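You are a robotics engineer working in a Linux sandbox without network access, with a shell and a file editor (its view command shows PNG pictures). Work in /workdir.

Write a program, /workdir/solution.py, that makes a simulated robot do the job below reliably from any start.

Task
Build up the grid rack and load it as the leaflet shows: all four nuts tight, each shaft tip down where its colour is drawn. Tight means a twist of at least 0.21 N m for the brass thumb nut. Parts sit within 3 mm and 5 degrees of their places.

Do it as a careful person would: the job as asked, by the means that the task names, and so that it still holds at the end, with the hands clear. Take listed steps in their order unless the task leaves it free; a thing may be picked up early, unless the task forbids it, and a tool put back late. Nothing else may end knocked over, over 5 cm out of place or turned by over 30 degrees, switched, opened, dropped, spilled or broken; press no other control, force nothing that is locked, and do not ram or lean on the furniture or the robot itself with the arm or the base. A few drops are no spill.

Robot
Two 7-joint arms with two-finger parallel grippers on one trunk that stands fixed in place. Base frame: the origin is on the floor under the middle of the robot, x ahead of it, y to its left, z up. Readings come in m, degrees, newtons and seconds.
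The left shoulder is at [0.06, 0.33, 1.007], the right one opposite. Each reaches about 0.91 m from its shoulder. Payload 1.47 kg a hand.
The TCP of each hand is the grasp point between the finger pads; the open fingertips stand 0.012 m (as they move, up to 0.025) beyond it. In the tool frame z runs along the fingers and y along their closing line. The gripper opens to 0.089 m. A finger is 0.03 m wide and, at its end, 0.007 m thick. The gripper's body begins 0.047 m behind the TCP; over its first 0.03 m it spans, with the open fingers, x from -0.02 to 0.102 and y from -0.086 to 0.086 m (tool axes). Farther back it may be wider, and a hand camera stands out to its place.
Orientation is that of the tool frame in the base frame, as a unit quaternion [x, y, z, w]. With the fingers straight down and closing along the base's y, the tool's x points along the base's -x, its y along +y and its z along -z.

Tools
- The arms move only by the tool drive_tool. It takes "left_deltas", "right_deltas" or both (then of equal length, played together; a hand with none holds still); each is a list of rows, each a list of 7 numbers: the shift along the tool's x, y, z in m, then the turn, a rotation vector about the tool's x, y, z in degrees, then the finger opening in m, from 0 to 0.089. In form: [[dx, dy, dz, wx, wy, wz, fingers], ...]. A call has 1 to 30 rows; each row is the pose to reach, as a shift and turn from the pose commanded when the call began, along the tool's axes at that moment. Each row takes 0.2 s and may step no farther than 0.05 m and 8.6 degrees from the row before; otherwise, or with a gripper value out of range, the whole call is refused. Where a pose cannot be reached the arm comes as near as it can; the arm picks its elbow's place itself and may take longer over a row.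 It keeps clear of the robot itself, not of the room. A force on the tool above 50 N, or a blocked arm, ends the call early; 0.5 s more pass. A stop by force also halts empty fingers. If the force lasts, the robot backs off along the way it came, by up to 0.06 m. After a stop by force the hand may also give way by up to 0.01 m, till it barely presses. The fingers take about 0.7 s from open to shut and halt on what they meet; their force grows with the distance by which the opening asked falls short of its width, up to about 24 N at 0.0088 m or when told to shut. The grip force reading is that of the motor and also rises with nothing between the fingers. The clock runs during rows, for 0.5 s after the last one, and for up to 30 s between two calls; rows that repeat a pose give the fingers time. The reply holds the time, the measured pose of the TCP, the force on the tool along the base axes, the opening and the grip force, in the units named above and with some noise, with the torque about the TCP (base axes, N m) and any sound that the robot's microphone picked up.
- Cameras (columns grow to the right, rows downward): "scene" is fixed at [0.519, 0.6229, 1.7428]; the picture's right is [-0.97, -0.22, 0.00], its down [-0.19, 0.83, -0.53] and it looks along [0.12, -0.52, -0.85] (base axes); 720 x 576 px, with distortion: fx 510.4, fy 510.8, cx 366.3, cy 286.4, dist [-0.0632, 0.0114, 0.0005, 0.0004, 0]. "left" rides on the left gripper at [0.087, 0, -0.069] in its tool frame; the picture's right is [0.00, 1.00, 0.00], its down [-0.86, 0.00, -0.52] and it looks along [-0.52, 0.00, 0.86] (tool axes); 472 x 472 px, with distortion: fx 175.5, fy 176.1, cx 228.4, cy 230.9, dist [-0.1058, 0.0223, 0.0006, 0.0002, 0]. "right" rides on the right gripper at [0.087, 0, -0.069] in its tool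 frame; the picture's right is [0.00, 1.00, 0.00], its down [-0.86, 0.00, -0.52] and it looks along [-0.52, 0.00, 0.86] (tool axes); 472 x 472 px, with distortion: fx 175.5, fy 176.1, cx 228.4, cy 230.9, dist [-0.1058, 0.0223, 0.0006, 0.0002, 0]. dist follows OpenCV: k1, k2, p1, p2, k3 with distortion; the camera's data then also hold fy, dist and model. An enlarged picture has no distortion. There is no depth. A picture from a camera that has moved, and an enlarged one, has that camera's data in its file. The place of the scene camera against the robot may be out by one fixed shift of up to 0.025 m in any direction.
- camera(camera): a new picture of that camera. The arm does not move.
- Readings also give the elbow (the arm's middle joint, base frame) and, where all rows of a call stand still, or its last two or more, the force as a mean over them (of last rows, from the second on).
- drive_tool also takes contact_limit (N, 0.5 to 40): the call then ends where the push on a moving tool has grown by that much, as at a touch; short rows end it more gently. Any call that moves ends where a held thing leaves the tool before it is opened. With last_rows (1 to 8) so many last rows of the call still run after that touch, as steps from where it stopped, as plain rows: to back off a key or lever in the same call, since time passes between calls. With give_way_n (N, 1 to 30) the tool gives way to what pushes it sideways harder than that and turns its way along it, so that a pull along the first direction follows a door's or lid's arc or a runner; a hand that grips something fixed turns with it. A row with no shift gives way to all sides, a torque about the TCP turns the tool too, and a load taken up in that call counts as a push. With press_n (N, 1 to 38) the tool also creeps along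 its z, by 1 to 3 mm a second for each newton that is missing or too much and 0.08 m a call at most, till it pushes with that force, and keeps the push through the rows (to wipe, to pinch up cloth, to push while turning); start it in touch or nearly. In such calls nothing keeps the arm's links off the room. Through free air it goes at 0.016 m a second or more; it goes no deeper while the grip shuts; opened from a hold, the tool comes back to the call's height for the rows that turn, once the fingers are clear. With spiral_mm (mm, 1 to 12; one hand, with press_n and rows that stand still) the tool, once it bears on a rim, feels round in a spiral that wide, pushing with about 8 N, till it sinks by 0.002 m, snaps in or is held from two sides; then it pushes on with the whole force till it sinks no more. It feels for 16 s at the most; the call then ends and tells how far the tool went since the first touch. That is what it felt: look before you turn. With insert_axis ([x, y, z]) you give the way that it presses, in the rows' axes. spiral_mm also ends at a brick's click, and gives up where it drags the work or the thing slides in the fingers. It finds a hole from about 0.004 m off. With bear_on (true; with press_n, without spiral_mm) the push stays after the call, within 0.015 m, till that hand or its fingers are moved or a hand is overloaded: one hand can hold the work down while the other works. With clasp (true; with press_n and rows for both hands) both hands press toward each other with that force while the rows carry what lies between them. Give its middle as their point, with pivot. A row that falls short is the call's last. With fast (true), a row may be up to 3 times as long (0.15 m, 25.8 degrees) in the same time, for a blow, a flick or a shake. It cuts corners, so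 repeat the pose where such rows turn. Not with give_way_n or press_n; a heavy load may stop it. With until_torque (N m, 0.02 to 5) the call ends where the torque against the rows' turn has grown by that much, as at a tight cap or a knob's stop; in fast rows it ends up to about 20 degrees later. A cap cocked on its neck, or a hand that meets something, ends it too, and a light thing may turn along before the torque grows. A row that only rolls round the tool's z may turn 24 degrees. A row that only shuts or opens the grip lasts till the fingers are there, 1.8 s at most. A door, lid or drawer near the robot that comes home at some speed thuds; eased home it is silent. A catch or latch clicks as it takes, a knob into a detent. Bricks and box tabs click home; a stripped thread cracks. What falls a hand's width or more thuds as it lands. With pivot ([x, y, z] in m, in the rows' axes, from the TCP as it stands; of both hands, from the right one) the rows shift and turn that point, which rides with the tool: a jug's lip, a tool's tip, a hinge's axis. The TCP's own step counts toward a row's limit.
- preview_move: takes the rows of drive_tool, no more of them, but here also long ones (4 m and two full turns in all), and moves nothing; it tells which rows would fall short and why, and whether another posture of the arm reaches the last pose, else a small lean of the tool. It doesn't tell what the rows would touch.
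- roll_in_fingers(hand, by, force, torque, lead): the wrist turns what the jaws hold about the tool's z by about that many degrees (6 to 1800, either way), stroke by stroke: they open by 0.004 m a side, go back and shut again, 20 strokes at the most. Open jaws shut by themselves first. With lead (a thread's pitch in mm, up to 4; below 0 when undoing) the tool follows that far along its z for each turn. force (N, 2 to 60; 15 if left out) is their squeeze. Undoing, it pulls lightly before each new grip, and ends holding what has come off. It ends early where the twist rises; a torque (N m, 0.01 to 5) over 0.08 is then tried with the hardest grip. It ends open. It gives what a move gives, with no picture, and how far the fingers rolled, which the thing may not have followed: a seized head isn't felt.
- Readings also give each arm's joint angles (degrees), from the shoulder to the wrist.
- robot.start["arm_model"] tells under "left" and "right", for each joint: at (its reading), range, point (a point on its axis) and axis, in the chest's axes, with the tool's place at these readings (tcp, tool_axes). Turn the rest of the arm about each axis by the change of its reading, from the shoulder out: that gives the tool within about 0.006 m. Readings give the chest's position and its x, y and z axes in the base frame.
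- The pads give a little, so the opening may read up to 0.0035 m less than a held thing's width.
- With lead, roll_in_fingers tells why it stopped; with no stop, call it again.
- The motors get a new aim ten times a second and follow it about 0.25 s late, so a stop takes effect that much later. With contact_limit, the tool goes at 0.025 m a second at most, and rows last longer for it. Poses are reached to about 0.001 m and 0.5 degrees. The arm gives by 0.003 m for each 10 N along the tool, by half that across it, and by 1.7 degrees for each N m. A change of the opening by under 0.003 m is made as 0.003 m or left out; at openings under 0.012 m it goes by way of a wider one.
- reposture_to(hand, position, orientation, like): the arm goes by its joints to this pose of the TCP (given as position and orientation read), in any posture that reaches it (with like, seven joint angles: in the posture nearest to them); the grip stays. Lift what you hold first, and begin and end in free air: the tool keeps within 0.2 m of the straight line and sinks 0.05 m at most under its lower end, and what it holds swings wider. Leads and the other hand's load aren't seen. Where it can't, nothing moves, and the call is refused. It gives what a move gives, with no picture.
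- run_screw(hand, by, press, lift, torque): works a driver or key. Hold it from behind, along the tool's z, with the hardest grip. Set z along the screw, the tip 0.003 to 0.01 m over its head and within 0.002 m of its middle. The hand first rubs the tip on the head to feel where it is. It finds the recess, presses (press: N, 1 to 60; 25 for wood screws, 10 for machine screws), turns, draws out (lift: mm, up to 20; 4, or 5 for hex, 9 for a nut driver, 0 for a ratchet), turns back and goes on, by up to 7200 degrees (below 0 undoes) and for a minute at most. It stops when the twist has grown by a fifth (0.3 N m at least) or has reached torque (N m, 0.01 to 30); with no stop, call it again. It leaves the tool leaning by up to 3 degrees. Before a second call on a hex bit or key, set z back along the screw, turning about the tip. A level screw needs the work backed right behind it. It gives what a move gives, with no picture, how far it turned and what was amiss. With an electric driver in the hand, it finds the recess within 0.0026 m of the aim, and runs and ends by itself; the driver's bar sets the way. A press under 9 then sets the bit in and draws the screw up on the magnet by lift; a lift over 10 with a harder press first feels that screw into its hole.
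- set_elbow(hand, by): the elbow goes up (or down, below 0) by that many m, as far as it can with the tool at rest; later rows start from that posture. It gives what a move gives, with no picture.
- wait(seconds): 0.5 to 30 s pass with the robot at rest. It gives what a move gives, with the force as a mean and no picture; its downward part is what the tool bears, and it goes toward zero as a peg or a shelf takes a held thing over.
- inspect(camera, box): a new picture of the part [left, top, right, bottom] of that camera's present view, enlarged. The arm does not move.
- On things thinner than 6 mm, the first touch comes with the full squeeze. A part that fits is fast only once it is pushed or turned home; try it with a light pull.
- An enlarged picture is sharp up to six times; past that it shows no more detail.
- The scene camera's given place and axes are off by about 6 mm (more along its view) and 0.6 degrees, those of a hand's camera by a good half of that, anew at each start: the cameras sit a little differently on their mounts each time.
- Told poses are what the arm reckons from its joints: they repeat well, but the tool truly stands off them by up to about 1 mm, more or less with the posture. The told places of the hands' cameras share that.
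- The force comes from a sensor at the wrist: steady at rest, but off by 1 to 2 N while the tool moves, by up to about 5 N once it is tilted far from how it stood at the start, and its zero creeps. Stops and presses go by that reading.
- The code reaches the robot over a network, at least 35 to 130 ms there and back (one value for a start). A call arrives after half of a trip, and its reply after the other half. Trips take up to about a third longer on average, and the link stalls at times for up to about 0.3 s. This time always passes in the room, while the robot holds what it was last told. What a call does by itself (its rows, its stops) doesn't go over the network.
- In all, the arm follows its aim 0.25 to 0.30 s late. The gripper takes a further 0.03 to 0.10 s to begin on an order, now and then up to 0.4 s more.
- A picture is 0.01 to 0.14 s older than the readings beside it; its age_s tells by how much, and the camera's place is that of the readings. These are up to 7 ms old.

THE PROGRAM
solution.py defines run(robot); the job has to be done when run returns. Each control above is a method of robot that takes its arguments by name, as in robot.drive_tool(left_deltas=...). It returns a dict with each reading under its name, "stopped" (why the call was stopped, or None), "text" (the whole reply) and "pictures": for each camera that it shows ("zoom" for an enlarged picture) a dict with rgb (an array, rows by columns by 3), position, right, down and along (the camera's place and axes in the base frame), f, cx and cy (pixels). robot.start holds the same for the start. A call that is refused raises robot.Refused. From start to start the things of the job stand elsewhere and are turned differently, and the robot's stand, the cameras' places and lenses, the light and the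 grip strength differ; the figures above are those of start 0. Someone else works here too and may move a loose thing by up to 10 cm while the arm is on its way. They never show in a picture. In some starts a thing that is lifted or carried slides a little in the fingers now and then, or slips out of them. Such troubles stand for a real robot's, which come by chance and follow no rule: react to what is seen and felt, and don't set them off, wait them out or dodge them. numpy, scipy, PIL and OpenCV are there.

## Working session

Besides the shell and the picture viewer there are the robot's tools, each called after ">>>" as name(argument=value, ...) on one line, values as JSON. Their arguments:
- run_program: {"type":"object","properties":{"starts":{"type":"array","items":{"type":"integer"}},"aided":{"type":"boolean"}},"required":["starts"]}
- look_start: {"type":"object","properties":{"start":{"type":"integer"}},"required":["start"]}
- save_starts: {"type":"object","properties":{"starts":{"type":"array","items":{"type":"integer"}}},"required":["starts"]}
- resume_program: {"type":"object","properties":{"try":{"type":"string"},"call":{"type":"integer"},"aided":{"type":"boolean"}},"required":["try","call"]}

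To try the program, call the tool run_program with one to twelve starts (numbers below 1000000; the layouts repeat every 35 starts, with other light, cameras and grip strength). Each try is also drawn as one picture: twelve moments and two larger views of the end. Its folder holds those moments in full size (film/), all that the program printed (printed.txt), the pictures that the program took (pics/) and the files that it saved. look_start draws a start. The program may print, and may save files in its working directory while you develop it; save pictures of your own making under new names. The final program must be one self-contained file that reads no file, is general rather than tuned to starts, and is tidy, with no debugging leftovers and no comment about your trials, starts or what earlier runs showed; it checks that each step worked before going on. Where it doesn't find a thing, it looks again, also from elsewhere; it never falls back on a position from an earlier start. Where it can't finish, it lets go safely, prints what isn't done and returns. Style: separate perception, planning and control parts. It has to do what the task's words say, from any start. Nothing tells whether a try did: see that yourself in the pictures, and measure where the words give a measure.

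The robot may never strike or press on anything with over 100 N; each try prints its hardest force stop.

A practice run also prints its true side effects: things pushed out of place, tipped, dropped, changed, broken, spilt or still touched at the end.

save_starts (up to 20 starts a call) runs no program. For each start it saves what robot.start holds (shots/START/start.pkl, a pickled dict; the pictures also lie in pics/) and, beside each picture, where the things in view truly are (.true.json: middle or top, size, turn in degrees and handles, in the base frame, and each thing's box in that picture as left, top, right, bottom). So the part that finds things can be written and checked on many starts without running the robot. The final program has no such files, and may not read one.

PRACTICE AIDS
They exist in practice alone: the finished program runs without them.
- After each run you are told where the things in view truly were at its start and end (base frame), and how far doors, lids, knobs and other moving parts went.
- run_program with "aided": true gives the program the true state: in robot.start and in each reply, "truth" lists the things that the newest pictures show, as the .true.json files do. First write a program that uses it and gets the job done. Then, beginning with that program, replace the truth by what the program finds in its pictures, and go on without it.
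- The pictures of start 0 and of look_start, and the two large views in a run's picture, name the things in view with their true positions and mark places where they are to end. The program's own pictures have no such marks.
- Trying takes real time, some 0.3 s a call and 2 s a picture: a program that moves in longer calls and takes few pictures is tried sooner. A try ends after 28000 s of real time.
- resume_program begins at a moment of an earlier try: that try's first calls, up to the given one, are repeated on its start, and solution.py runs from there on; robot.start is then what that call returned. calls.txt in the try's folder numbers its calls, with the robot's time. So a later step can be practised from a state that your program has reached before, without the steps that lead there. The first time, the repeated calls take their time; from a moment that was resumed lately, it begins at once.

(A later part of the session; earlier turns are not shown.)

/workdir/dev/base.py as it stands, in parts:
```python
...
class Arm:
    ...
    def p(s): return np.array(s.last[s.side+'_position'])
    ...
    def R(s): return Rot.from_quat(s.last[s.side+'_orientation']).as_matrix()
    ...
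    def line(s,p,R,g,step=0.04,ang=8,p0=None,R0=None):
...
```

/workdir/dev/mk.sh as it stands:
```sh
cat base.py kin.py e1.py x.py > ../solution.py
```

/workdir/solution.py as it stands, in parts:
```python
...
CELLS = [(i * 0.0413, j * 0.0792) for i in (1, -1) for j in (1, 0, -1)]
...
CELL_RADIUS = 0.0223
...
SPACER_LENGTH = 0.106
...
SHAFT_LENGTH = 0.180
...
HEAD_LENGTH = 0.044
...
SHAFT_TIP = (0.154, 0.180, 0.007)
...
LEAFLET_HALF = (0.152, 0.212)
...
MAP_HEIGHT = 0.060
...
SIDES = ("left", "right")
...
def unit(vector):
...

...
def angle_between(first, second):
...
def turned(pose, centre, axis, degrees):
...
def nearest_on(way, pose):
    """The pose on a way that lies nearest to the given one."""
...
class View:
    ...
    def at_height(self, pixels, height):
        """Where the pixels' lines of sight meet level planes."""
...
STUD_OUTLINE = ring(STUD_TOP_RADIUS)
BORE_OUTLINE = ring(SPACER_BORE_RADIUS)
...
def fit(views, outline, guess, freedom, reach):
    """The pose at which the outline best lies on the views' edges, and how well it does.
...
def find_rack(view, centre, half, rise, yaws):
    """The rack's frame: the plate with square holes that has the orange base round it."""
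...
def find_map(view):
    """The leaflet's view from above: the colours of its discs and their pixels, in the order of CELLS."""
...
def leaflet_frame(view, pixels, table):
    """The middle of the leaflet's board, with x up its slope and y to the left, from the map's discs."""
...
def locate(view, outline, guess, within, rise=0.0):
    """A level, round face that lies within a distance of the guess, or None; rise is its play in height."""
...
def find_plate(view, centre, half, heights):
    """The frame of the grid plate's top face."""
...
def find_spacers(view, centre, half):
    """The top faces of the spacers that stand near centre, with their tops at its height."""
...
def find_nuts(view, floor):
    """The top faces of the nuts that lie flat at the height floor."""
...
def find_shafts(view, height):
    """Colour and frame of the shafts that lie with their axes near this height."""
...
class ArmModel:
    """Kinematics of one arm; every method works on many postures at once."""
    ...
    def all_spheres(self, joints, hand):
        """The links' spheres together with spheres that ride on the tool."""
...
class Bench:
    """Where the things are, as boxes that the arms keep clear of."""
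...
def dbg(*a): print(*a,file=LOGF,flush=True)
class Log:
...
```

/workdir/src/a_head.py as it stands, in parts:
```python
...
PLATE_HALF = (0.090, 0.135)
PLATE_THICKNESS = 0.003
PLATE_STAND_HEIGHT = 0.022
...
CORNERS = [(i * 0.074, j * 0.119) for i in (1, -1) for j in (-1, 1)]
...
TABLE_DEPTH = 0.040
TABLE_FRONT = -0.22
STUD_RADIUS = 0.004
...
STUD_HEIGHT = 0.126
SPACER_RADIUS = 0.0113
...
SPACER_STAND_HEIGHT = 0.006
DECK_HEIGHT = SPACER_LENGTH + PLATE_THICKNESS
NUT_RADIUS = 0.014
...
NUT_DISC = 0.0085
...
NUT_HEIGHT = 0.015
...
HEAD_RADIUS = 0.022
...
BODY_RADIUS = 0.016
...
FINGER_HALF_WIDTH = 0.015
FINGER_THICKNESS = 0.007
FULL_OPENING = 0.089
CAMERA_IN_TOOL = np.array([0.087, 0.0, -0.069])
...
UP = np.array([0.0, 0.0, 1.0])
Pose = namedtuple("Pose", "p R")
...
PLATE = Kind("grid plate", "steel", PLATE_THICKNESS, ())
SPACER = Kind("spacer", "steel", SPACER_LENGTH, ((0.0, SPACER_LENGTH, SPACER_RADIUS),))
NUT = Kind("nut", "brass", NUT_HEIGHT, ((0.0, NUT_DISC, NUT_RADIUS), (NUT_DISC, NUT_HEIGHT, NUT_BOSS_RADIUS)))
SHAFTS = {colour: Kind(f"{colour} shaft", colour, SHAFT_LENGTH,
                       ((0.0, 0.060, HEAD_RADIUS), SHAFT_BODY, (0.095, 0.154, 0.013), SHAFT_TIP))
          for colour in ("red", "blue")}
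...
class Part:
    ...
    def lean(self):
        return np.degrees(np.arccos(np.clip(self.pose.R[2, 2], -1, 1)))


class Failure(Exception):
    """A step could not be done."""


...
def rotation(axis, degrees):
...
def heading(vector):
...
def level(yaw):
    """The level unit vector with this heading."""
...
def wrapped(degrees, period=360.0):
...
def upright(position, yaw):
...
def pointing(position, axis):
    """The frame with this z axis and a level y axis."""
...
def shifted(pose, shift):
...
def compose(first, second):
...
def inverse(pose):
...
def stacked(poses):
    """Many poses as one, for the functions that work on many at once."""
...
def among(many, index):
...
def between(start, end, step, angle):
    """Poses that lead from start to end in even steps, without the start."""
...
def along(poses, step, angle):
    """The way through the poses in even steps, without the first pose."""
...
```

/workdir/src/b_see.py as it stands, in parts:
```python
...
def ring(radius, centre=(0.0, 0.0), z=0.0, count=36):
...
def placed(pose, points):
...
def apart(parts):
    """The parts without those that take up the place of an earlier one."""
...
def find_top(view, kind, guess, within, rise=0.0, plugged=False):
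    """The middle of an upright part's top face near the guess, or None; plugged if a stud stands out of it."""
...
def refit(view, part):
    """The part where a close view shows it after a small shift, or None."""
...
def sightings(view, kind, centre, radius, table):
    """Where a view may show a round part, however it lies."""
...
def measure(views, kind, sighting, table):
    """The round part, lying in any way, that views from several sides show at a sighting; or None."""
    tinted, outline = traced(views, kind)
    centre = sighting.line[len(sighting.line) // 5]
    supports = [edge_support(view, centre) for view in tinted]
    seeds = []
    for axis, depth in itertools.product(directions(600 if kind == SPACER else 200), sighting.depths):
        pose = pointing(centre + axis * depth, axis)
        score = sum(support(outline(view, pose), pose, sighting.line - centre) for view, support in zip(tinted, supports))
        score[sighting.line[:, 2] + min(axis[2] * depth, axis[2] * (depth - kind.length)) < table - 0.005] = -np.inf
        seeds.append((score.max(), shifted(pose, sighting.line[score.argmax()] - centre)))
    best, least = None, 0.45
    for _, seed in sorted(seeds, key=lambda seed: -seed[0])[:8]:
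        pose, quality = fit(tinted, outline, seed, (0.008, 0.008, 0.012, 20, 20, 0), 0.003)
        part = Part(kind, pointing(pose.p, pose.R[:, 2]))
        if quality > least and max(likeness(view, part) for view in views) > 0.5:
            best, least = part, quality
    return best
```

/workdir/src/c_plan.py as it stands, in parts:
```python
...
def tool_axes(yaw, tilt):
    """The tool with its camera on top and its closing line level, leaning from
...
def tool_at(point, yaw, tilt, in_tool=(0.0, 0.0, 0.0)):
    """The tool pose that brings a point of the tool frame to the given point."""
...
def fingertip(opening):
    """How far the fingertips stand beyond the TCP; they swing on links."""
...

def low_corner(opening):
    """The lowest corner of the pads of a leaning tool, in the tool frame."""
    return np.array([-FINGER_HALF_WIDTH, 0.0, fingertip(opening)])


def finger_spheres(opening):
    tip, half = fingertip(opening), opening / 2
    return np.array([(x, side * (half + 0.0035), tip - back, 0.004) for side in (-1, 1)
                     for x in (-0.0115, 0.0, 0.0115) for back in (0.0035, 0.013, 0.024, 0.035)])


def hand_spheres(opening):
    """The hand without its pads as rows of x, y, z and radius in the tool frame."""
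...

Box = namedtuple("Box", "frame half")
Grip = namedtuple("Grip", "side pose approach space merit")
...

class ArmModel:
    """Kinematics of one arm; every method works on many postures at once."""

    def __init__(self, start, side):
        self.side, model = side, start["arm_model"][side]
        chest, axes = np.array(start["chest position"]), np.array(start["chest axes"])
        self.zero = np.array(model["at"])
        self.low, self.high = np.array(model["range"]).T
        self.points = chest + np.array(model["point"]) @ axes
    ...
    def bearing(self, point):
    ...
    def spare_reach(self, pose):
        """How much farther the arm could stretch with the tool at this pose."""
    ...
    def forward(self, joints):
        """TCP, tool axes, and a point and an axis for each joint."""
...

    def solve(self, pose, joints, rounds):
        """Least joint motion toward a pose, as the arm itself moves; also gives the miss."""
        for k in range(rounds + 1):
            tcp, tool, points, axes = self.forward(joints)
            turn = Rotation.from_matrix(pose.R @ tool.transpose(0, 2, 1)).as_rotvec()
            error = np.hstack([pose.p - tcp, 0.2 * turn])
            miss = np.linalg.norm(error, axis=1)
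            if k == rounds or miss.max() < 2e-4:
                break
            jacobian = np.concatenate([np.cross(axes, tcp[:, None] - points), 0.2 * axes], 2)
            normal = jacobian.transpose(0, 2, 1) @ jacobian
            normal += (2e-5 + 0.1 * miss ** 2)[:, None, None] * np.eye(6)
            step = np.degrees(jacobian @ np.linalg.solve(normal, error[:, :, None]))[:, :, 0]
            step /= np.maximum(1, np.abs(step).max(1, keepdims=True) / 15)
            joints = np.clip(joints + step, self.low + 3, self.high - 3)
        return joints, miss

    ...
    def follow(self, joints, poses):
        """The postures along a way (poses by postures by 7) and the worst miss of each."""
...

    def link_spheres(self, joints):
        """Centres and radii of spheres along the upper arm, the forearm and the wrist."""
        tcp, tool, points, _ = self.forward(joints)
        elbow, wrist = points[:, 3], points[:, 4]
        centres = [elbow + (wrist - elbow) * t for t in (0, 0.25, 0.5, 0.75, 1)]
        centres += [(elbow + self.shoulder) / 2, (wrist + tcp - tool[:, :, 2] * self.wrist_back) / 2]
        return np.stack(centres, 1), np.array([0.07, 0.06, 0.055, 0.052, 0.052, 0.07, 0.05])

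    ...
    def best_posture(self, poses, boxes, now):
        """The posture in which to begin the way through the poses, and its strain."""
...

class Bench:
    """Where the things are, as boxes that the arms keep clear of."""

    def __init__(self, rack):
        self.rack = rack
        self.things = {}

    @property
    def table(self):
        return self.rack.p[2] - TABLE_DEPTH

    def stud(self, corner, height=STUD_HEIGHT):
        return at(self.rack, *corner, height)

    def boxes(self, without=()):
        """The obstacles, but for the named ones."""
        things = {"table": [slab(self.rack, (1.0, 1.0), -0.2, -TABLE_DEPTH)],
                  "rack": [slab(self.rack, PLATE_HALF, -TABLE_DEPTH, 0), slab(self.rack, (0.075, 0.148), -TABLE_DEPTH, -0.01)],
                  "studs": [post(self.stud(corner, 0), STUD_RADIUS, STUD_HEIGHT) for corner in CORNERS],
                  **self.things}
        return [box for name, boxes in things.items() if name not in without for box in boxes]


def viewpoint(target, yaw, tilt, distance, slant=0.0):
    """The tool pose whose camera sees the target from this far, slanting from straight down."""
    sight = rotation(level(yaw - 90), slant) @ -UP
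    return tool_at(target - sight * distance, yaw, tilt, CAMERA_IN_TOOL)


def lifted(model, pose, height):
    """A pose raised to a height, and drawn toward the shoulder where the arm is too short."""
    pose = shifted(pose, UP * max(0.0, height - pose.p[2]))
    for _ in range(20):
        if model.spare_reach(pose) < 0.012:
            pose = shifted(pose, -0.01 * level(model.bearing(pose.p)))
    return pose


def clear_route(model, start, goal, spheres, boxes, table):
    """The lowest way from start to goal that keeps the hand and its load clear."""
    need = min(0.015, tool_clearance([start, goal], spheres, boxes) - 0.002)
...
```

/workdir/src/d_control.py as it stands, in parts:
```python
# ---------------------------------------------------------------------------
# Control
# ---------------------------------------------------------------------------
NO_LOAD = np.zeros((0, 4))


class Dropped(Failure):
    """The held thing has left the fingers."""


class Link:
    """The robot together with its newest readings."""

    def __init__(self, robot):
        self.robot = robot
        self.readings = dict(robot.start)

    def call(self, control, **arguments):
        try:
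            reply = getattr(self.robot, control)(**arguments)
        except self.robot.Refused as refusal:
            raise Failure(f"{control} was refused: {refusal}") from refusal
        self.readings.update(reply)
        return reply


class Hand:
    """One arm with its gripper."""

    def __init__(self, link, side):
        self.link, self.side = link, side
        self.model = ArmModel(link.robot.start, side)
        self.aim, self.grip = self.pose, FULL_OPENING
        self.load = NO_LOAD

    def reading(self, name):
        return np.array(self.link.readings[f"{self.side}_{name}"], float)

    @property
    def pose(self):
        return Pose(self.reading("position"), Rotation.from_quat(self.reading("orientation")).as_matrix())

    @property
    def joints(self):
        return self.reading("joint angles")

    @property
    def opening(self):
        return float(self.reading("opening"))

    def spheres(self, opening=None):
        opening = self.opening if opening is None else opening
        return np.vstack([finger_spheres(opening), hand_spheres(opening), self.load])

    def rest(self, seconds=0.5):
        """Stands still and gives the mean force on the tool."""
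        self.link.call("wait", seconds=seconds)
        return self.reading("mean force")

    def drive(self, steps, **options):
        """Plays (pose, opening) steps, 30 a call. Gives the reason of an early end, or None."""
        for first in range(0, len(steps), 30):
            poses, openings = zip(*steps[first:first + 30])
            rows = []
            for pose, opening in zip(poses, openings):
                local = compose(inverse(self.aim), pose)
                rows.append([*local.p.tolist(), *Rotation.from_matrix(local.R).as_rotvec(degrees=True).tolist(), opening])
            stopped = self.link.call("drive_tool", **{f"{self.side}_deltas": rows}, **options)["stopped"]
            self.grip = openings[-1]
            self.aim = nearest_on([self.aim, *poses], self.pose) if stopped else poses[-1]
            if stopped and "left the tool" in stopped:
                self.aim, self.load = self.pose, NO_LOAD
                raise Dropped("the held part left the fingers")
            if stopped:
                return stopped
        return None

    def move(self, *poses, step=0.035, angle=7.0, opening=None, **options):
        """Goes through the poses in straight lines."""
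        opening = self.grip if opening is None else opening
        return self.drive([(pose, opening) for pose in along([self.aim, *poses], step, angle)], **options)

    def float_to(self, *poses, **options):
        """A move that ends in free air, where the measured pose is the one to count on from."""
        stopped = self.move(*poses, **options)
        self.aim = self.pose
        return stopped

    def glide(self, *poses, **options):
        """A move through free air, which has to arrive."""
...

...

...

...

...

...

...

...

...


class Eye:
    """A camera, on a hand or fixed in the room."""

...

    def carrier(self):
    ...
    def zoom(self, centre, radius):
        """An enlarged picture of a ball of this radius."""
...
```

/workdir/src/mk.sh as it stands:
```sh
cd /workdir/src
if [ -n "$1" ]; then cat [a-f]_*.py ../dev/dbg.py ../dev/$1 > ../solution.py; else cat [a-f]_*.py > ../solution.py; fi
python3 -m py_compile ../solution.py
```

```bash
cd /workdir; python3 - <<'E'
s=open('src/b_see.py').read()
s=s.replace('''            best, least = part, quality
    return best
''','''            best, least = part, quality
    return best.reversed() if best is not None and kind == SPACER and best.lean > 90 else best
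''')
open('src/b_see.py','w').write(s)
s=open('src/a_head.py').read()
s=s.replace('''        return np.degrees(np.arccos(np.clip(self.pose.R[2, 2], -1, 1)))
''','''        return np.degrees(np.arccos(np.clip(self.pose.R[2, 2], -1, 1)))

    def reversed(self):
        """The same part with its other end taken for the top."""
        return Part(self.kind, pointing(at(self.pose, 0, 0, -self.kind.length), -self.pose.R[:, 2]))
''')
open('src/a_head.py','w').write(s)

s=open('src/c_plan.py').read()
head=s[:s.index('Box = namedtuple')]
arm=s[s.index('class ArmModel:'):s.index('class Bench:')]
solids='''def pad_corners(opening):
    return np.array([(x * FINGER_HALF_WIDTH, y * (opening / 2 + FINGER_THICKNESS), fingertip(opening))
                     for x in (-1, 1) for y in (-1, 1)])


def part_spheres(part):
    """Spheres all over a part."""
    if part.kind == PLATE:
        return np.array([[*at(part.pose, x * PLATE_HALF[0], y * PLATE_HALF[1]), 0.012]
                         for x in np.linspace(-0.9, 0.9, 9) for y in np.linspace(-0.93, 0.93, 13)])
    if part.kind == NUT:
        return np.array([[*point, NUT_HEIGHT / 2] for point in placed(part.pose, ring(0.0075, z=-0.0065, count=6))])
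    return np.array([[*at(part.pose, 0, 0, -depth), radius] for top, bottom, radius in part.kind.stretches
                     for depth in np.linspace(top + 0.8 * radius, bottom - 0.8 * radius, int((bottom - top) / radius / 1.2))])


# A box has three half sizes; a cylinder has a radius and half its length.
Solid = namedtuple("Solid", "frame half")


def slab(frame, half, bottom, top):
    return Solid(Pose(at(frame, 0, 0, (bottom + top) / 2), frame.R), np.array([*half, (top - bottom) / 2]))


def part_solids(part):
    if part.kind == PLATE:
        return [slab(part.pose, PLATE_HALF, -PLATE_THICKNESS, 0.0)]
    return [slab(part.pose, [radius], -bottom, -top) for top, bottom, radius in part.kind.stretches]


def depth_outside(points, solid):
    local = (points - solid.frame.p) @ solid.frame.R
    if len(solid.half) == 2:
        local = np.stack([np.hypot(local[..., 0], local[..., 1]), local[..., 2]], -1)
    out = np.abs(local) - solid.half
    beyond = np.maximum(out, 0)
    return np.sqrt(np.einsum("...i,...i", beyond, beyond)) + np.minimum(out.max(-1), 0)


def clearance(centres, radii, solids, enough=0.06):
    """The least gap between spheres (the last axis but one) and the solids, where that is less than enough."""
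    points = centres.reshape(-1, 3)
    radii = np.broadcast_to(radii, centres.shape[:-1]).ravel()
    gap = np.full(len(points), enough)
    for solid in solids:
        extent = np.abs(solid.frame.R) @ solid.half[[0, -2, -1]]
        near = np.nonzero(points[:, 2] - radii < solid.frame.p[2] + extent[2] + enough)[0]
        near = near[np.abs(points[near, 1] - solid.frame.p[1]) - radii[near] < extent[1] + enough]
        gap[near] = np.minimum(gap[near], depth_outside(points[near], solid) - radii[near])
    return gap.reshape(centres.shape[:-1]).min(-1)


def gaps(many, spheres, solids, enough=0.06):
    """The clearance of spheres that ride on the tool, for each of many poses."""
    return clearance(many.p[:, None] + spheres[:, :3] @ many.R.transpose(0, 2, 1), spheres[:, 3], solids, enough)


'''
arm=arm.replace('boxes','solids')
arm=arm.replace('''    def solve(self, pose, joints, rounds):
        """Least joint motion toward a pose, as the arm itself moves; also gives the miss."""
        for k in range(rounds + 1):
            tcp, tool, points, axes = self.forward(joints)
''','''    @staticmethod
    def jacobian(tcp, points, axes):
        return np.concatenate([np.cross(axes, tcp[:, None] - points), 0.2 * axes], 2)

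    def solve(self, pose, joints, rounds):
        """Least joint motion toward a pose, as the arm itself moves; also gives the miss."""
        for k in range(rounds + 1):
            tcp, tool, points, axes = self.forward(joints)
''').replace('''            jacobian = np.concatenate([np.cross(axes, tcp[:, None] - points), 0.2 * axes], 2)
            normal''','''            jacobian = self.jacobian(tcp, points, axes)
            normal''')
arm=arm.replace('''    def link_spheres(self, joints):''','''    def agility(self, joints):
        """How freely the tool can move in its worst direction; zero where the arm is singular."""
        tcp, _, points, axes = self.forward(joints)
        return np.linalg.svd(self.jacobian(tcp, points, axes), compute_uv=False)[:, -1]

    def link_spheres(self, joints):''')
arm=arm.replace('''        if way:
            steps''','''        agility = self.agility(track.reshape(-1, 7)).reshape(track.shape[:2]).min(0)
        cost += (np.maximum(0, 0.035 - agility) / 0.015) ** 2
        if way:
            steps''')
rest='''class Bench:
    """Where the things are."""

    def __init__(self, rack):
        self.rack = rack
        self.fixtures = {}
        self.loose, self.built, self.lost = [], [], []

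    @property
    def table(self):
        return self.rack.p[2] - TABLE_DEPTH

    def at(self, x, y, z):
        return at(self.rack, x, y, z)

    def obstacles(self, but=None):
        """All that stands on the table, but for one part."""
        solids = [slab(self.rack, PLATE_HALF, -TABLE_DEPTH, 0), slab(self.rack, (0.075, 0.148), -TABLE_DEPTH, -0.01)]
        solids += [slab(upright(self.at(*corner, 0), 0), [STUD_RADIUS], 0, STUD_HEIGHT) for corner in CORNERS]
        solids += [solid for fixture in self.fixtures.values() for solid in fixture]
        return solids + [solid for part in self.loose + self.built if part is not but for solid in part_solids(part)]

    def solids(self, but=None):
        return [slab(self.rack, (1.0, 1.0), -0.2, -TABLE_DEPTH), *self.obstacles(but)]

    def without(self, part):
        bench = copy.copy(self)
        bench.loose = [other for other in self.loose if other is not part]
        return bench

    def finished(self):
        """The bench as it will be once the grid plate is on the rack."""
        bench = copy.copy(self)
        bench.loose = [part for part in self.loose if part.kind not in (SPACER, PLATE)]
        bench.fixtures = {**self.fixtures, "rack": [slab(self.rack, PLATE_HALF, 0, DECK_HEIGHT)]}
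        return bench

    def enter(self, parts):
        """Takes newly seen parts for loose ones."""
        self.loose = apart(self.built + parts + self.loose)[len(self.built):]

    def enter_holders(self):
        """Notes the pegs, the stand and the tray in which the parts are laid out."""
        solids = self.fixtures["holders"] = []

        def block(point, yaw, half, height):
            solids.append(slab(upright(np.append(point[:2], self.table), yaw), half, 0, height))

        for part in self.loose:
            if part.kind == SPACER:
                block(part.middle, heading(self.rack.R[:, 0]), (0.018, 0.033), SPACER_STAND_HEIGHT)
                block(part.middle, 0, [STUD_RADIUS], 0.038)
            elif part.kind == PLATE:
                for y, half in ((-0.04, (0.08, 0.006)), (0.04, (0.08, 0.006)), (0.0, (0.006, 0.04))):
                    block(at(part.pose, 0, y), heading(part.pose.R[:, 0]), half, PLATE_STAND_HEIGHT)
            elif part.kind != NUT:
                for depth, half, height in ((0.004, 0.004, 0.028), (0.1665, 0.0065, 0.045), (0.087, 0.087, 0.003)):
                    block(at(part.pose, 0, 0, -depth), heading(part.pose.R[:, 2]), (half, 0.029), height)

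    def explains(self, sighting, kind):
        """Whether the leaflet, or a known part that looks alike, lies on a line of sight."""
        alike = [part for part in self.loose + self.built
                 if part.kind == kind or (kind == SPACER and part.kind.colour in SHAFTS)]
        if clearance(sighting.line, 0.0, [solid for part in alike for solid in part_solids(part)]) < -0.001:
            return True
        return clearance(sighting.line, 0.0, self.fixtures.get("leaflet", [])) < 0.0


def within_reach(model, pose):
    """A pose drawn toward the shoulder as far as the arm is too short."""
    for _ in range(20):
        if model.spare_reach(pose) < 0.012:
            pose = shifted(pose, -0.01 * level(model.bearing(pose.p)))
    return pose


def rising(model, pose, height):
    """A way from a pose up to a height, as straight as the arm's reach allows."""
    rises = np.linspace(0, height - pose.p[2], int(max(0.0, height - pose.p[2]) / 0.035 + 1.9))[1:]
    return [pose] + [within_reach(model, shifted(pose, UP * rise)) for rise in rises]


def viewpoint(model, target, swing, slant, distance, bench):
    """A free tool pose whose camera sees the target from about this far, slanting from straight down."""
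    yaw = model.bearing(target) + swing
    lens = target + rotation(level(yaw - 90), slant) @ UP * distance
    for tilt in range(int(15 + slant), 66, 5):
        pose = tool_at(lens, yaw, tilt, CAMERA_IN_TOOL)
        if model.spare_reach(pose) > 0.03:
            break
    spheres = np.vstack([finger_spheres(FULL_OPENING), hand_spheres(FULL_OPENING)])
    poses = stacked([within_reach(model, shifted(pose, UP * rise)) for rise in np.arange(0, 0.25, 0.03)])
    return among(poses, np.minimum(gaps(poses, spheres, bench.solids()), 0.03).argmax())


def clear_route(model, joints, start, goal, spheres, bench):
    """The lowest way from start to goal that keeps the arm and its load well clear."""
    solids = bench.solids()
    ends = stacked([start, goal])
    narrow = gaps(ends, spheres, solids) - 0.002
    for height in np.arange(min(ends.p[:, 2]), bench.table + 0.45, 0.03):
        up, down = rising(model, start, height), rising(model, goal, height)[::-1]
        across = stacked(between(up[-1], down[0], 0.01, 3.0))
        away = np.linalg.norm(across.p[:, None] - ends.p, axis=2)
        if (gaps(across, spheres, solids) >= np.minimum(0.02, (narrow + away / 5).min(1))).all():
            track, _ = model.follow(joints[None], along(up + down, 0.04, 8.0))
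            links = clearance(*model.link_spheres(track[:, 0]), solids)
            if links.min() > min(0.015, links[0] - 0.005, links[-1] - 0.005):
                break
    return up + down


ROUTE_STEP = 0.015
ROUTE_MARGIN = 0.012


def lowest_heights(spots, axes, spheres, bench):
    """How far down the tool can come over each spot on the table."""
    solids = bench.solids()
    heights, steps = np.full(len(spots), bench.table + 0.45), np.full(len(spots), 0.02)
    going = np.arange(len(spots))
    while len(going):
        trial = heights[going] - steps[going]
        spare = gaps(Pose(np.column_stack([spots[going], trial]), axes[going]), spheres, solids) - ROUTE_MARGIN
        going = going[spare > -0.002]
        heights[going], steps[going] = trial[spare > -0.002], np.maximum(spare[spare > -0.002], 0.005)
    return heights


def low_route(model, start, goal, spheres, bench):
    """The way for an upright load that keeps it low over the table and far from the table's edge."""
    ends = np.array([start.p[:2], goal.p[:2]])
    lines = [np.arange(low, high, ROUTE_STEP) for low, high in zip(ends.min(0) - (0.04, 0.1), ends.max(0) + (0.12, 0.1))]
    spots = np.vstack([ends, np.stack(np.meshgrid(*lines), -1).reshape(-1, 2)])
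    away = np.linalg.norm(spots[:, None] - ends, axis=2)
    turn = Rotation.from_matrix(start.R.T @ goal.R).as_rotvec()
    axes = start.R @ Rotation.from_rotvec(np.outer(away[:, 0] / (away.sum(1) + 1e-9), turn)).as_matrix()
    heights = lowest_heights(spots, axes, spheres, bench)
    heights[:2] = np.maximum(heights[:2], (start.p[2], goal.p[2]))
    poses = Pose(np.column_stack([spots, heights]), axes)
    inward = (poses.p - bench.rack.p) @ bench.rack.R[:, 0] - TABLE_FRONT
    risk = (0.02 + heights - heights.min()) * (1 + 8 * np.exp(-inward / 0.06))
    risk[model.spare_reach(poses) < 0.012] *= 100
    a, b = cKDTree(spots).query_pairs(1.5 * ROUTE_STEP, output_type="ndarray").T
    lengths = np.linalg.norm(spots[a] - spots[b], axis=1) + np.abs(heights[a] - heights[b]) + 1e-6
    _, onward = dijkstra(csr_matrix((lengths * (risk[a] + risk[b]), (a, b)), (len(spots),) * 2),
                         directed=False, indices=1, return_predecessors=True)
    path = [0]
    while path[-1] != 1:
        path.append(onward[path[-1]])
    raised = maximum_filter1d(heights[path], 3)
    return [start, *(Pose(np.append(spots[k], height), axes[k]) for k, height in zip(path, raised)), goal]


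def withdrawn(pose, distance):
    """A pose, or many, drawn back along the fingers."""
    return Pose(pose.p - pose.R[..., 2] * distance, pose.R)


def standing(held, point, yaw):
    """The tool pose, heading yaw, that stands a held part upright with its top at a point."""
    axes = rotation(UP, yaw - 90 - heading(held.R[1])) @ held.R.T
    return Pose(point - axes @ held.p, axes)


def room(model, many, opening, bench):
    """How freely the hand stands at each of many poses; its pads may come close to the table."""
    fingers = gaps(many, finger_spheres(opening), bench.obstacles(), 0.015)
    body = gaps(many, hand_spheres(opening), bench.solids(), 0.015)
    return np.minimum(np.minimum(fingers, body), model.spare_reach(many) - 0.002)


def ease(model, many):
    """How readily the wrist turns the closing line as in each of many poses, up to zero."""
    natural = np.cross(many.p - model.shoulder, UP)
    cosine = (many.R[:, :, 1] * natural).sum(1) / np.linalg.norm(natural, axis=1)
    return -np.degrees(np.arccos(np.clip(cosine, -1, 1))) / 25


# Ways to hold a round part: tool poses in its frame with their merits, its width and the opening to come with.
Holds = namedtuple("Holds", "poses merits width opening")
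# A way to take a part; held is the part's frame in the tool's.
Grip = namedtuple("Grip", "side pose approach held width opening space merit")
Drag = namedtuple("Drag", "side pose shift merit")
LEAST_SPACE = 0.0025
ROLLS = np.array([rotation(UP, roll) for roll in range(0, 360, 10)])


def holds(kind, width, opening, rows):
    """Holds from rows of a depth on the part's axis, the tool's tilt to it, the tool's point there and a merit."""
    poses = stacked([tool_at(-UP * depth, 0, tilt, point) for depth, tilt, point, _ in rows])
    free = gaps(poses, hand_spheres(width), part_solids(Part(kind, upright([0, 0, 0], 0)))) > 0.002
    return Holds(among(poses, free), np.array([row[3] for row in rows])[free], width, opening)


NUT_OPENING = 0.037
NUT_PAD_HEIGHT = 0.003


def nut_pads(tilt):
    """The point of the tool frame that stands on a nut's axis, level with the pads' lowest corner."""
    inward = FINGER_HALF_WIDTH * np.clip(1 - tilt / 35, 0.1, 1)
    slope = np.radians(tilt)
    return np.array([inward * np.cos(slope) - FINGER_HALF_WIDTH, 0.0, inward * np.sin(slope) + fingertip(2 * NUT_RADIUS)])


SPACER_OPENING = 0.045
HEAD_OPENING = 0.058
PAD_ENDS = [(x, 0.0, 0.0185) for x in (-0.008, 0.0, 0.008)]
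# At this tilt the hand's camera looks straight down a spacer's bore.
SPACER_HOLDS = holds(SPACER, 2 * SPACER_RADIUS, SPACER_OPENING, [(0.014, 51.6, (0, 0, 0), 0.0)])
NUT_HOLDS = holds(NUT, 2 * NUT_RADIUS, NUT_OPENING,
                  [(NUT_HEIGHT - NUT_PAD_HEIGHT, tilt, nut_pads(tilt), -abs(tilt - 45) / 12) for tilt in range(10, 66, 5)])
HEAD_HOLDS = holds(SHAFTS["red"], 2 * HEAD_RADIUS, HEAD_OPENING, [(0.014, 50, (0, 0, 0), 0.0)])
BODY_HOLDS = holds(SHAFTS["red"], 2 * BODY_RADIUS, 0.048,
                   [(0.081, tilt, (0, 0, z), (90 - tilt) / 6 - z * 200) for tilt in range(90, 125, 5) for z in (-0.002, 0.006, 0.013)])
ANY_SPACER_HOLDS = holds(SPACER, 2 * SPACER_RADIUS, 0.036,
                         [(depth, tilt, point, -depth * 30) for depth in (0.016, 0.035, 0.053)
                          for tilt in (-90, -75, -60, -45, 45, 60, 70, 80, 90, 105) for point in PAD_ENDS])
ANY_NUT_HOLDS = holds(NUT, 2 * NUT_RADIUS, NUT_OPENING,
                      [(NUT_DISC / 2, tilt, point, -abs(point[0]) * 50) for tilt in range(-180, 180, 10) for point in PAD_ENDS])
ANY_SHAFT_HOLDS = holds(SHAFTS["red"], 2 * BODY_RADIUS, 0.048,
                        [(0.081, tilt, (0, 0, z), -z * 200) for tilt in (-90, -75, -60, -45, 90, 105, 120, 135) for z in (0.006, 0.013)])


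def grips(model, part, choice, bench, each=3):
    """Ways for one arm to take a round part by these holds, a few of each, best first."""
    bench = bench.without(part)
    hold = np.tile(np.arange(len(choice.merits)), len(ROLLS))
    poses = compose(part.pose, Pose((choice.poses.p @ ROLLS.transpose(0, 2, 1)).reshape(-1, 3),
                                    (ROLLS[:, None] @ choice.poses.R).reshape(-1, 3, 3)))
    merit = choice.merits[hold] + ease(model, poses)
    lowest = poses.p[:, 2] + (poses.R[:, 2] @ pad_corners(choice.opening).T).min(1)
    able = np.nonzero((lowest > bench.table + 0.0015) & (poses.R[:, 2, 2] < 0.1) & (np.abs(poses.R[:, 2, 1]) < 0.7))[0]
    able = able[np.argsort(-np.minimum(room(model, among(poses, able), choice.opening, bench), 0.012) * 1000 - merit[able])]
    able = np.array([k for index in np.unique(hold[able]) for k in able[hold[able] == index][:each]], int)
    poses, merit = among(poses, able), merit[able]
    upward = UP - poses.R[:, :, 1] * poses.R[:, 2:, 1]
    found = []
    for back, rise in ((0.0, 0.045), (0.04, 0.025)):
        shift = upward * rise - poses.R[:, :, 2] * back
        space = np.min([room(model, shifted(poses, shift * share), choice.opening, bench) for share in (0, 0.3, 0.6, 1)], axis=0)
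        for k in range(len(able)):
            pose = among(poses, k)
            found.append(Grip(model.side, pose, shifted(pose, shift[k]), compose(inverse(pose), part.pose), choice.width,
                              choice.opening, space[k], min(space[k], 0.012) * 1000 + merit[k] - back * 10))
    return sorted(found, key=lambda grip: -grip.merit)


def free_grips(models, part, choice, bench, each=3):
    """The grips of these arms that have room, best first."""
    found = [grip for model in models for grip in grips(model, part, choice, bench, each) if grip.space > LEAST_SPACE]
    return sorted(found, key=lambda grip: -grip.merit)


def nut_space(models, nut, bench):
    """How much room the roomiest grip on a nut leaves."""
    return max((grip.space for model in models for grip in grips(model, nut, NUT_HOLDS, bench, 1)), default=-1.0)


def rests(part):
    """Leans at which a part may be set down to advantage, with their merits."""
    if part.kind == NUT:
        return [(lean, -abs(lean) / 8) for lean in range(-100, 101, 10) if abs(lean) <= max(0, part.lean - 40)]
    return [(0, 0.0), (-90, -12.0), (90, -12.0)] if part.kind == SPACER else [(-90, 0.0), (90, 0.0)]


def set_down(model, part, held, opening, bench):
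    """The best tool pose at which to set a held part down in front of the rack, and its merit."""
    bench = bench.without(part)
    bench.fixtures = bench.finished().fixtures if part.kind == NUT else bench.fixtures
    tilt = np.degrees(np.arctan2(held.R[0, 2], -held.R[2, 2]))
    riding = Part(part.kind, held)
    rims = np.vstack([placed(held, ring(radius, z=-depth, count=12)) for *depths, radius in part.kind.stretches for depth in depths])
    spots = np.array([bench.at(-0.145, y, -TABLE_DEPTH) for y in np.linspace(-0.16, 0.16, 11)])
    best = None, -np.inf
    for lean, merit in rests(part):
        if not -30 <= wrapped(tilt + lean) <= 90:
            continue
        swings = range(-90, 91, 30) if abs(lean) < 90 or part.kind == NUT else (-90, 90)
        axes = np.array([tool_axes(heading(bench.rack.R[:, 0]) + swing, tilt + lean) for swing in swings])
        rest, pads = ((axes[0, 2] @ points.T).min() for points in (rims, pad_corners(opening)))
        for hover in max(0.0, rest - pads + 0.0015) + np.array([0.0, 0.004]):
            places = spots[:, None] - axes @ riding.middle * [1, 1, 0] + UP * (hover - rest)
            poses = Pose(places.reshape(-1, 3), np.tile(axes, (len(spots), 1, 1)))
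            space = np.minimum(room(model, poses, opening, bench), gaps(poses, part_spheres(riding), bench.obstacles()) - 0.015)
            merits = merit + np.minimum(space, 0.012) * 1000 + ease(model, poses) - hover * 500
            merits -= np.linalg.norm(poses.p - part.middle, axis=1) * 5 + np.where(space > LEAST_SPACE, 0, np.inf)
            if merits.max() > best[1]:
                best = among(poses, merits.argmax()), merits.max()
    return best


def transfers(models, part, bench):
    """Pairs of a grip on a part and a pose at which to set it down where it is better to take, best first."""
    if part.kind == NUT:
        options = [(part, NUT_HOLDS if part.lean < 15 else ANY_NUT_HOLDS)]
    elif part.kind == SPACER:
        options = [(part, ANY_SPACER_HOLDS), (part.reversed(), ANY_SPACER_HOLDS)]
    else:
        options = [(part, ANY_SHAFT_HOLDS)]
    found, bench = [], bench.without(part)
    for (end, choice), model in itertools.product(options, models):
        for grip in free_grips([model], end, choice, bench, 1)[:40]:
            down, merit = set_down(model, end, grip.held, grip.opening, bench)
            if down is not None:
                found.append((grip.merit + merit, grip, down))
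    return [(grip, down) for _, grip, down in sorted(found, key=lambda entry: -entry[0])]


DRAG_AXES = np.array([tool_axes(swing, tilt) @ rotation(UP, roll) for swing in range(-90, 91, 10)
                      for tilt in range(10, 66, 5) for roll in range(-90, 91, 15)])


def nut_drags(models, nut, bench):
    """Ways to hook a corner of the shut fingers into a nut's bore and drag it to more room, best first."""
    bench = bench.without(nut)
    bore = nut.middle + UP * NUT_HEIGHT / 2
    shifts = [level(yaw) * length for yaw in range(0, 360, 20) for length in (0.02, 0.04, 0.07, 0.11)]
    shifts = [shift for shift in shifts
              if clearance(nut.middle + np.outer(np.linspace(0.4, 1, 7), shift), NUT_RADIUS, bench.obstacles()) > 0.003
              and (nut.middle + shift - bench.rack.p) @ bench.rack.R[:, 0] > TABLE_FRONT + 0.04]

    def space_after(shift):
        return nut_space(models, Part(NUT, upright(bore + shift, 0.0)), bench)

    before, drags = space_after(np.zeros(3)), []
    for model in models:
        axes = rotation(UP, model.bearing(bore)) @ DRAG_AXES
        spots = pad_corners(0.0) @ axes.transpose(0, 2, 1)
        poses = Pose(bore - spots[np.arange(len(spots)), spots[:, :, 2].argmin(1)], axes)
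        space = np.min([room(model, shifted(poses, UP * rise), 0.0, bench) for rise in (-0.001, 0.03)], axis=0)
        poses = among(poses, [k for k in np.argsort(-space)[:60] if space[k] > LEAST_SPACE])
        for shift in shifts if len(poses.p) else []:
            way = [shift * share - UP * 0.001 for share in np.linspace(0, 1, 7)] + [UP * 0.03, shift + UP * 0.03]
            space = np.min([room(model, shifted(poses, step), 0.0, bench) for step in way], axis=0)
            after = space_after(shift) if space.max() > LEAST_SPACE else before
            if after > before + 0.002:
                merit = min(space.max(), 0.007) + min(after, 0.01) - 0.02 * np.linalg.norm(shift)
                drags.append(Drag(model.side, among(poses, space.argmax()), shift, merit))
    return sorted(drags, key=lambda drag: -drag.merit)


def turning_axes(model, foot, bench):
    """Heading, tilt and half stroke with which an arm best turns a nut with its pads at this point; or None."""
    yaw = model.bearing(foot)
    for half, tilt in ((65, 0), (55, 10), (50, 20), (45, 30), (35, 30), (35, 40), (30, 48)):
        stroke = [tool_at(foot, yaw + swing, tilt, nut_pads(tilt)) for swing in np.linspace(-half, half, 7)]
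        way = [shifted(stroke[3], UP * 0.03), *stroke]
        if (model.spare_reach(stacked(way)).min() > 0.015
                and gaps(stacked(way), hand_spheres(NUT_OPENING), bench.solids()).min() > 0.005
                and model.best_posture(way, bench.solids(), model.zero)[1] < 30):
            return yaw, tilt, half
    return None


PLATE_OPENING = 0.0756
PLATE_WIDTH = 0.050


def plate_hold(lean, depth):
    """The tool's pose in the plate's frame, with one finger this deep in each of the middle holes."""
    axes = rotation([0, 1, 0], -lean) @ tool_axes(-90, 15 - lean / 2)
    return Pose(axes[:, 2] * (-depth - (pad_corners(PLATE_WIDTH) @ axes[2]).min()) / axes[2, 2], axes)


def plate_over_studs(rack, pitch):
    return Pose(at(rack, 0, 0, STUD_HEIGHT + 0.008 + pitch * 0.0013), rack.R @ rotation([0, 1, 0], -pitch))


def plate_grip(model, plate, bench):
    """The grip on the grid plate that leans forward as far as it takes to get over the studs."""
    depth = min(0.024, plate.pose.p[2] - bench.table - 0.002)
    lean = next((lean for lean in range(20) if model.spare_reach(
        compose(plate_over_studs(bench.rack, min(4, max(0, lean - 5))), plate_hold(lean, depth))) > 0.008), 20)
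    frame = plate.pose if plate.pose.R[0, 0] > 0 else Pose(plate.pose.p, plate.pose.R @ rotation(UP, 180))
    pose = compose(frame, plate_hold(lean, depth))
    return Grip(model.side, pose, withdrawn(pose, 0.04), inverse(plate_hold(lean, depth)), PLATE_WIDTH, PLATE_OPENING, 0.0, 0.0)


def plate_pitch(model, held, rack):
    """How far the held grid plate has to be pitched for the arm to get it over the studs."""
    return next((pitch for pitch in range(4) if model.spare_reach(compose(plate_over_studs(rack, pitch), inverse(held))) > 0.008), 4)


def handover(giver, taker, held, bench):
    """The giver's and the taker's pose at which a shaft, held thus, changes hands: low, and far from the table's edge."""
    solids = bench.solids()
    spheres = np.vstack([hand_spheres(0.06), part_spheres(Part(SHAFTS["red"], held))])
    for height, x, y, yaw in itertools.product(np.arange(0.225, 0.4, 0.02), (0.0, -0.04, -0.08, -0.12), (-0.2, -0.1, 0.0), (75, 90)):
        cap = bench.at(x, y, height)
        given = standing(held, cap, yaw)
        taken = standing(inverse(among(HEAD_HOLDS.poses, 0)), cap, yaw - 125)
        if giver.spare_reach(given) > 0.02 and taker.spare_reach(shifted(taken, UP * 0.08)) > 0.015:
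            way = [given, withdrawn(given, 0.12)]
            if gaps(stacked(way), spheres, solids).min() > 0.015 and giver.best_posture(way, solids, giver.zero)[1] < 15:
                return given, taken
    raise Failure("there is no room to pass a shaft from hand to hand")


def search_pattern(yaw, step, rings):
    """Level shifts by which to feel for a hole: rings round the aim, each beginning along the heading yaw."""
    shifts = [np.zeros(3)]
    for k in range(1, rings + 1):
        shifts += [level(yaw + turn) * step * k for turn in sorted(np.arange(0, 360, 60 / k), key=lambda turn: abs(wrapped(turn, 180)))]
    return shifts

'''
head=head[:head.index('def low_corner')]+head[head.index('def finger_spheres'):]
open('src/c_plan.py','w').write(head+solids+arm+rest)
E
python3 - <<'E'
exec(open('/workdir/dev/tk.py').read())
for n in 'SPACER_HOLDS NUT_HOLDS HEAD_HOLDS BODY_HOLDS ANY_SPACER_HOLDS ANY_NUT_HOLDS ANY_SHAFT_HOLDS'.split(): print(n,len(globals()[n].merits))
E
```

```text
SPACER_HOLDS 1
NUT_HOLDS 12
HEAD_HOLDS 1
BODY_HOLDS 21
ANY_SPACER_HOLDS 90
ANY_NUT_HOLDS 108
ANY_SHAFT_HOLDS 14
```

```bash
cd /workdir; python3 - <<'E'
s=open('src/d_control.py').read()
eye=s[s.index('class Eye:'):]
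link=s[s.index('class Link:'):s.index('class Hand:')]
new='''# ---------------------------------------------------------------------------
# Control
# ---------------------------------------------------------------------------
'''+link+'''class Hand:
    """One arm with its gripper. held is the part in its fingers, in the tool frame."""

    def __init__(self, link, side, bench):
        self.link, self.side, self.bench = link, side, bench
        self.model = ArmModel(link.robot.start, side)
        self.aim, self.grip = self.pose, FULL_OPENING
        self.held = None

    def reading(self, name):
        return np.array(self.link.readings[f"{self.side}_{name}"], float)

    @property
    def pose(self):
        return Pose(self.reading("position"), Rotation.from_quat(self.reading("orientation")).as_matrix())

    @property
    def joints(self):
        return self.reading("joint angles")

    @property
    def opening(self):
        return float(self.reading("opening"))

    @property
    def load(self):
        """The held part in the base frame."""
        return Part(self.held.kind, compose(self.pose, self.held.pose))

    def spheres(self, opening=0.0):
        opening = max(opening, self.opening)
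        spheres = [finger_spheres(opening), hand_spheres(opening)]
        return np.vstack(spheres + [part_spheres(self.held)] if self.held else spheres)

    def hold(self, kind, pose):
        """Notes where the part in the fingers is now."""
        self.held = Part(kind, compose(inverse(self.pose), pose))

    def part_from_load(self):
        """From now on the load has to be seen again before it counts as anywhere."""
        self.bench.lost.append(self.load)
        self.held = None

    def drive(self, steps, **options):
        """Plays (pose, opening) steps, 30 a call. Gives the reason of an early end, or None."""
        for first in range(0, len(steps), 30):
            poses, openings = zip(*steps[first:first + 30])
            rows = []
            for pose, opening in zip(poses, openings):
                local = compose(inverse(self.aim), pose)
                rows.append([*local.p.tolist(), *Rotation.from_matrix(local.R).as_rotvec(degrees=True).tolist(), opening])
            stopped = self.link.call("drive_tool", **{f"{self.side}_deltas": rows}, **options)["stopped"]
            self.grip = openings[-1]
            self.aim = nearest_on([self.aim, *poses], self.pose) if stopped else poses[-1]
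            if self.held and (self.opening < 0.006 or "left the tool" in (stopped or "")):
                self.aim = self.pose
                self.part_from_load()
                raise Failure(f"the {self.bench.lost[-1].kind.name} slipped out of the fingers")
            if stopped:
                return stopped
        return None

    def move(self, *poses, step=0.035, angle=7.0, opening=None, rest=0, **options):
        """Goes through the poses in straight lines, and stays at the last for some rows."""
        opening = self.grip if opening is None else opening
        way = along([self.aim, *poses], step, angle) + [poses[-1]] * rest
        return self.drive([(pose, opening) for pose in way], **options)

    def float_to(self, *poses, **options):
        """A move that ends at rest in free air, where the measured pose is the one to count on from."""
        stopped = self.move(*poses, rest=3, **options)
        self.aim = self.pose
        return stopped

    def glide(self, *poses, **options):
        """A move through free air, which has to arrive."""
        stopped = self.float_to(*poses, **options)
        if stopped or np.linalg.norm(self.pose.p - poses[-1].p) > 0.006:
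            raise Failure(f"the {self.side} hand did not get where it was sent ({stopped or 'out of reach'})")

    def settle(self, pose, within=0.0006):
        """Goes to a pose nearby and takes out what is left of the miss."""
        for _ in range(3):
            if np.linalg.norm(self.pose.p - pose.p) < within and angle_between(self.pose.R, pose.R) < 0.4:
                break
            self.float_to(pose, step=0.012)

    def fingers(self, opening):
        self.drive([(self.aim, opening)])

    def feel_to(self, goal, limit=5.0, step=0.004):
        """Goes toward a pose till it touches something; gives the distance that was left."""
        self.move(goal, step=step, contact_limit=limit)
        return np.linalg.norm(self.pose.p - goal.p)

    def feel_in(self, above, shifts, depth, slack, limit):
        """Lowers the load from a pose, with one shift after another, till it goes in; gives that pose."""
        for shift in shifts:
            start = shifted(above, shift)
            self.settle(start)
            if self.feel_to(shifted(start, -UP * depth), limit, 0.002) < slack:
                return start
            self.float_to(start, step=0.005)
        raise Failure(f"the {self.held.kind.name} did not go in")

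    def shut_on(self, width):
        """Shuts the fingers; whether they met a part of this width."""
        self.fingers(0.0)
        return width - 0.006 < self.opening < width + 0.003

    def let_go(self, opening, clear):
        """Opens the fingers and moves them away by the shift clear."""
        self.part_from_load()
        self.fingers(opening)
        self.float_to(within_reach(self.model, shifted(self.pose, clear)), step=0.015)

    def reposture(self, pose, joints):
        """Swings the arm by its joints into a posture; False if that way is not free."""
        swing = np.linspace(self.joints, joints, 20)
        if clearance(*self.model.all_spheres(swing, self.spheres()), self.bench.solids()).min() < 0.02:
            return False
        try:
            self.link.call("reposture_to", hand=self.side, position=pose.p.tolist(),
                           orientation=Rotation.from_matrix(pose.R).as_quat().tolist(), like=joints.tolist())
        except Failure:
            return False
        self.aim = self.pose
        return True

    def travel(self, way, opening=None):
        """Goes round all obstacles to the first pose of a way, in a posture that suits the whole way."""
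        model, bench, spheres = self.model, self.bench, self.spheres(opening or 0.0)
        pace = {"step": 0.02, "angle": 5.0} if self.held else {}
        route = clear_route(model, self.joints, self.pose, way[0], spheres, bench)
        strain = model.strain(self.joints[None], route + way[1:], bench.solids())[0]
        if strain > (60 if self.held else 5):
            gate = rising(model, way[0], bench.table + 0.34)[-1]
            joints, eased = model.best_posture([gate, *way], bench.solids(), self.joints)
            if eased < strain - 2:
                self.float_to(*rising(model, self.pose, gate.p[2]), **pace)
                if not self.reposture(gate, joints):
                    self.float_to(*clear_route(model, self.joints, self.pose, gate, spheres, bench), **pace)
                    self.reposture(gate, joints)
                route = clear_route(model, self.joints, self.pose, way[0], spheres, bench)
        if opening is not None and len(route) > 2 and route[1].p[2] > route[0].p[2]:
            self.move(route.pop(1), **pace)
        self.glide(*route[1:], opening=opening, **pace)

    def carry(self, goal):
        """Brings the load to a pose, low over the table where it stays upright and the arm allows that."""
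        load = self.held.pose.R[:, 2]
        if self.held.kind != PLATE and (self.pose.R @ load) @ (goal.R @ load) > 0.9:
            route = low_route(self.model, self.pose, goal, self.spheres(), self.bench)
            if self.model.strain(self.joints[None], route, self.bench.solids())[0] < 60:
                return self.glide(*route[1:], step=0.016, angle=5.0)
        return self.travel([goal])


'''
open('src/d_control.py','w').write(new+eye)

job='''# ---------------------------------------------------------------------------
# The job
# ---------------------------------------------------------------------------
WORK_AREA = np.array([0.72, 0.0, 0.78])
# Views are given by the swing round the target and the slant from straight down.
CALIBRATION_VIEWS = [(0, 10), (45, 25), (60, 15), (0, 3), (-60, 15), (-45, 25)]
MEASURING_VIEWS = [(50, 28), (-50, 28)]
LOOKOUTS = list(itertools.product((-0.1, 0.12), (-0.52, -0.26, 0.0, 0.26, 0.52)))
PLATE_SLOPES = [(x, y) for y in (0, 9, -9, 20, -20) for x in (0, 9, -9, 18, -18, 27, -27, 36, -36, 45, -45)]
TRIES = 8


class Cell:
    """The robot at its bench: looking round, and keeping track of the things."""

    def __init__(self, robot):
        self.link = Link(robot)
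        self.bench = Bench(upright(WORK_AREA, 0.0))
        self.bench.fixtures["unseen"] = [slab(self.bench.rack, (0.3, 0.7), -TABLE_DEPTH, 0.17)]
        self.hands = {side: Hand(self.link, side, self.bench) for side in SIDES}
        self.models = [hand.model for hand in self.hands.values()]
        self.eyes = {name: Eye(self.link, name, self.hands) for name in (*SIDES, "scene")}
        self.racks = {}
        self.colours = None

    def park(self, side):
        hand, aside = self.hands[side], 1 if side == "left" else -1
        rest = tool_at(hand.model.shoulder + [0.32, aside * 0.14, 0.11], aside * 20, 15)
        if np.linalg.norm(hand.pose.p - rest.p) > 0.02:
            hand.travel([rest])

    def use(self, side):
        """The hand of one side, with the other out of its way and the rack as this arm measures it."""
        self.park(SIDES[1 - SIDES.index(side)])
        self.bench.rack = self.racks.get(side, self.bench.rack)
        return self.hands[side]

    def side_of(self, point):
        return "left" if point[1] > 0 else "right"

    def look(self, side, target, radius, swing=0.0, slant=5.0, distance=0.35):
        hand = self.use(side)
        hand.travel([viewpoint(hand.model, target, swing, slant, distance, self.bench)], FULL_OPENING)
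        return self.eyes[side].zoom(target, radius)

    def survey(self):
        self.spot_rack()
        for side in reversed(SIDES):
            self.calibrate(side)
            self.scan(side)
            if self.colours is None:
                self.read_leaflet(side)
        if self.colours is None:
            raise Failure("the leaflet could not be read")
        self.bench.enter_holders()
        del self.bench.fixtures["unseen"]

    def spot_rack(self):
        """Finds the rack roughly: with the scene camera, past the parked arms, then with the hands' cameras."""
        def views():
            yield self.eyes["scene"].view()
            for side in SIDES:
                self.park(side)
            yield self.eyes["scene"].view()
            for side in SIDES:
                yield self.look(side, WORK_AREA, 0.4, distance=0.45)

        for view in views():
            rack = find_rack(view, WORK_AREA, (0.25, 0.45), 0.12, np.arange(-44, 45, 4))
            if rack is not None:
                self.bench.rack = rack
                self.bench.fixtures["unseen"] = [slab(rack, (0.25, 0.55), -TABLE_DEPTH, 0.13)]
                return
        raise Failure("the rack was not found")

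    def calibrate(self, side):
        """Measures the rack, and how the hand's camera sits, from all round."""
        rack, views = None, []
        for swing, slant in CALIBRATION_VIEWS:
            views.append(self.look(side, self.bench.rack.p, 0.17, swing, slant))
            rack = rack or find_rack(views[-1], self.bench.rack.p, (0.05, 0.05), 0.04,
                                     heading(self.bench.rack.R[:, 0]) + np.arange(-8, 9, 4))
            self.bench.rack = rack or self.bench.rack
        mount, rack, quality = calibrate(views, self.bench.rack)
        if quality < 0.4:
            raise Failure(f"the {side} camera did not make out the rack")
        self.eyes[side].mount, self.racks[side], self.bench.rack = mount, rack, rack

    def read_leaflet(self, side):
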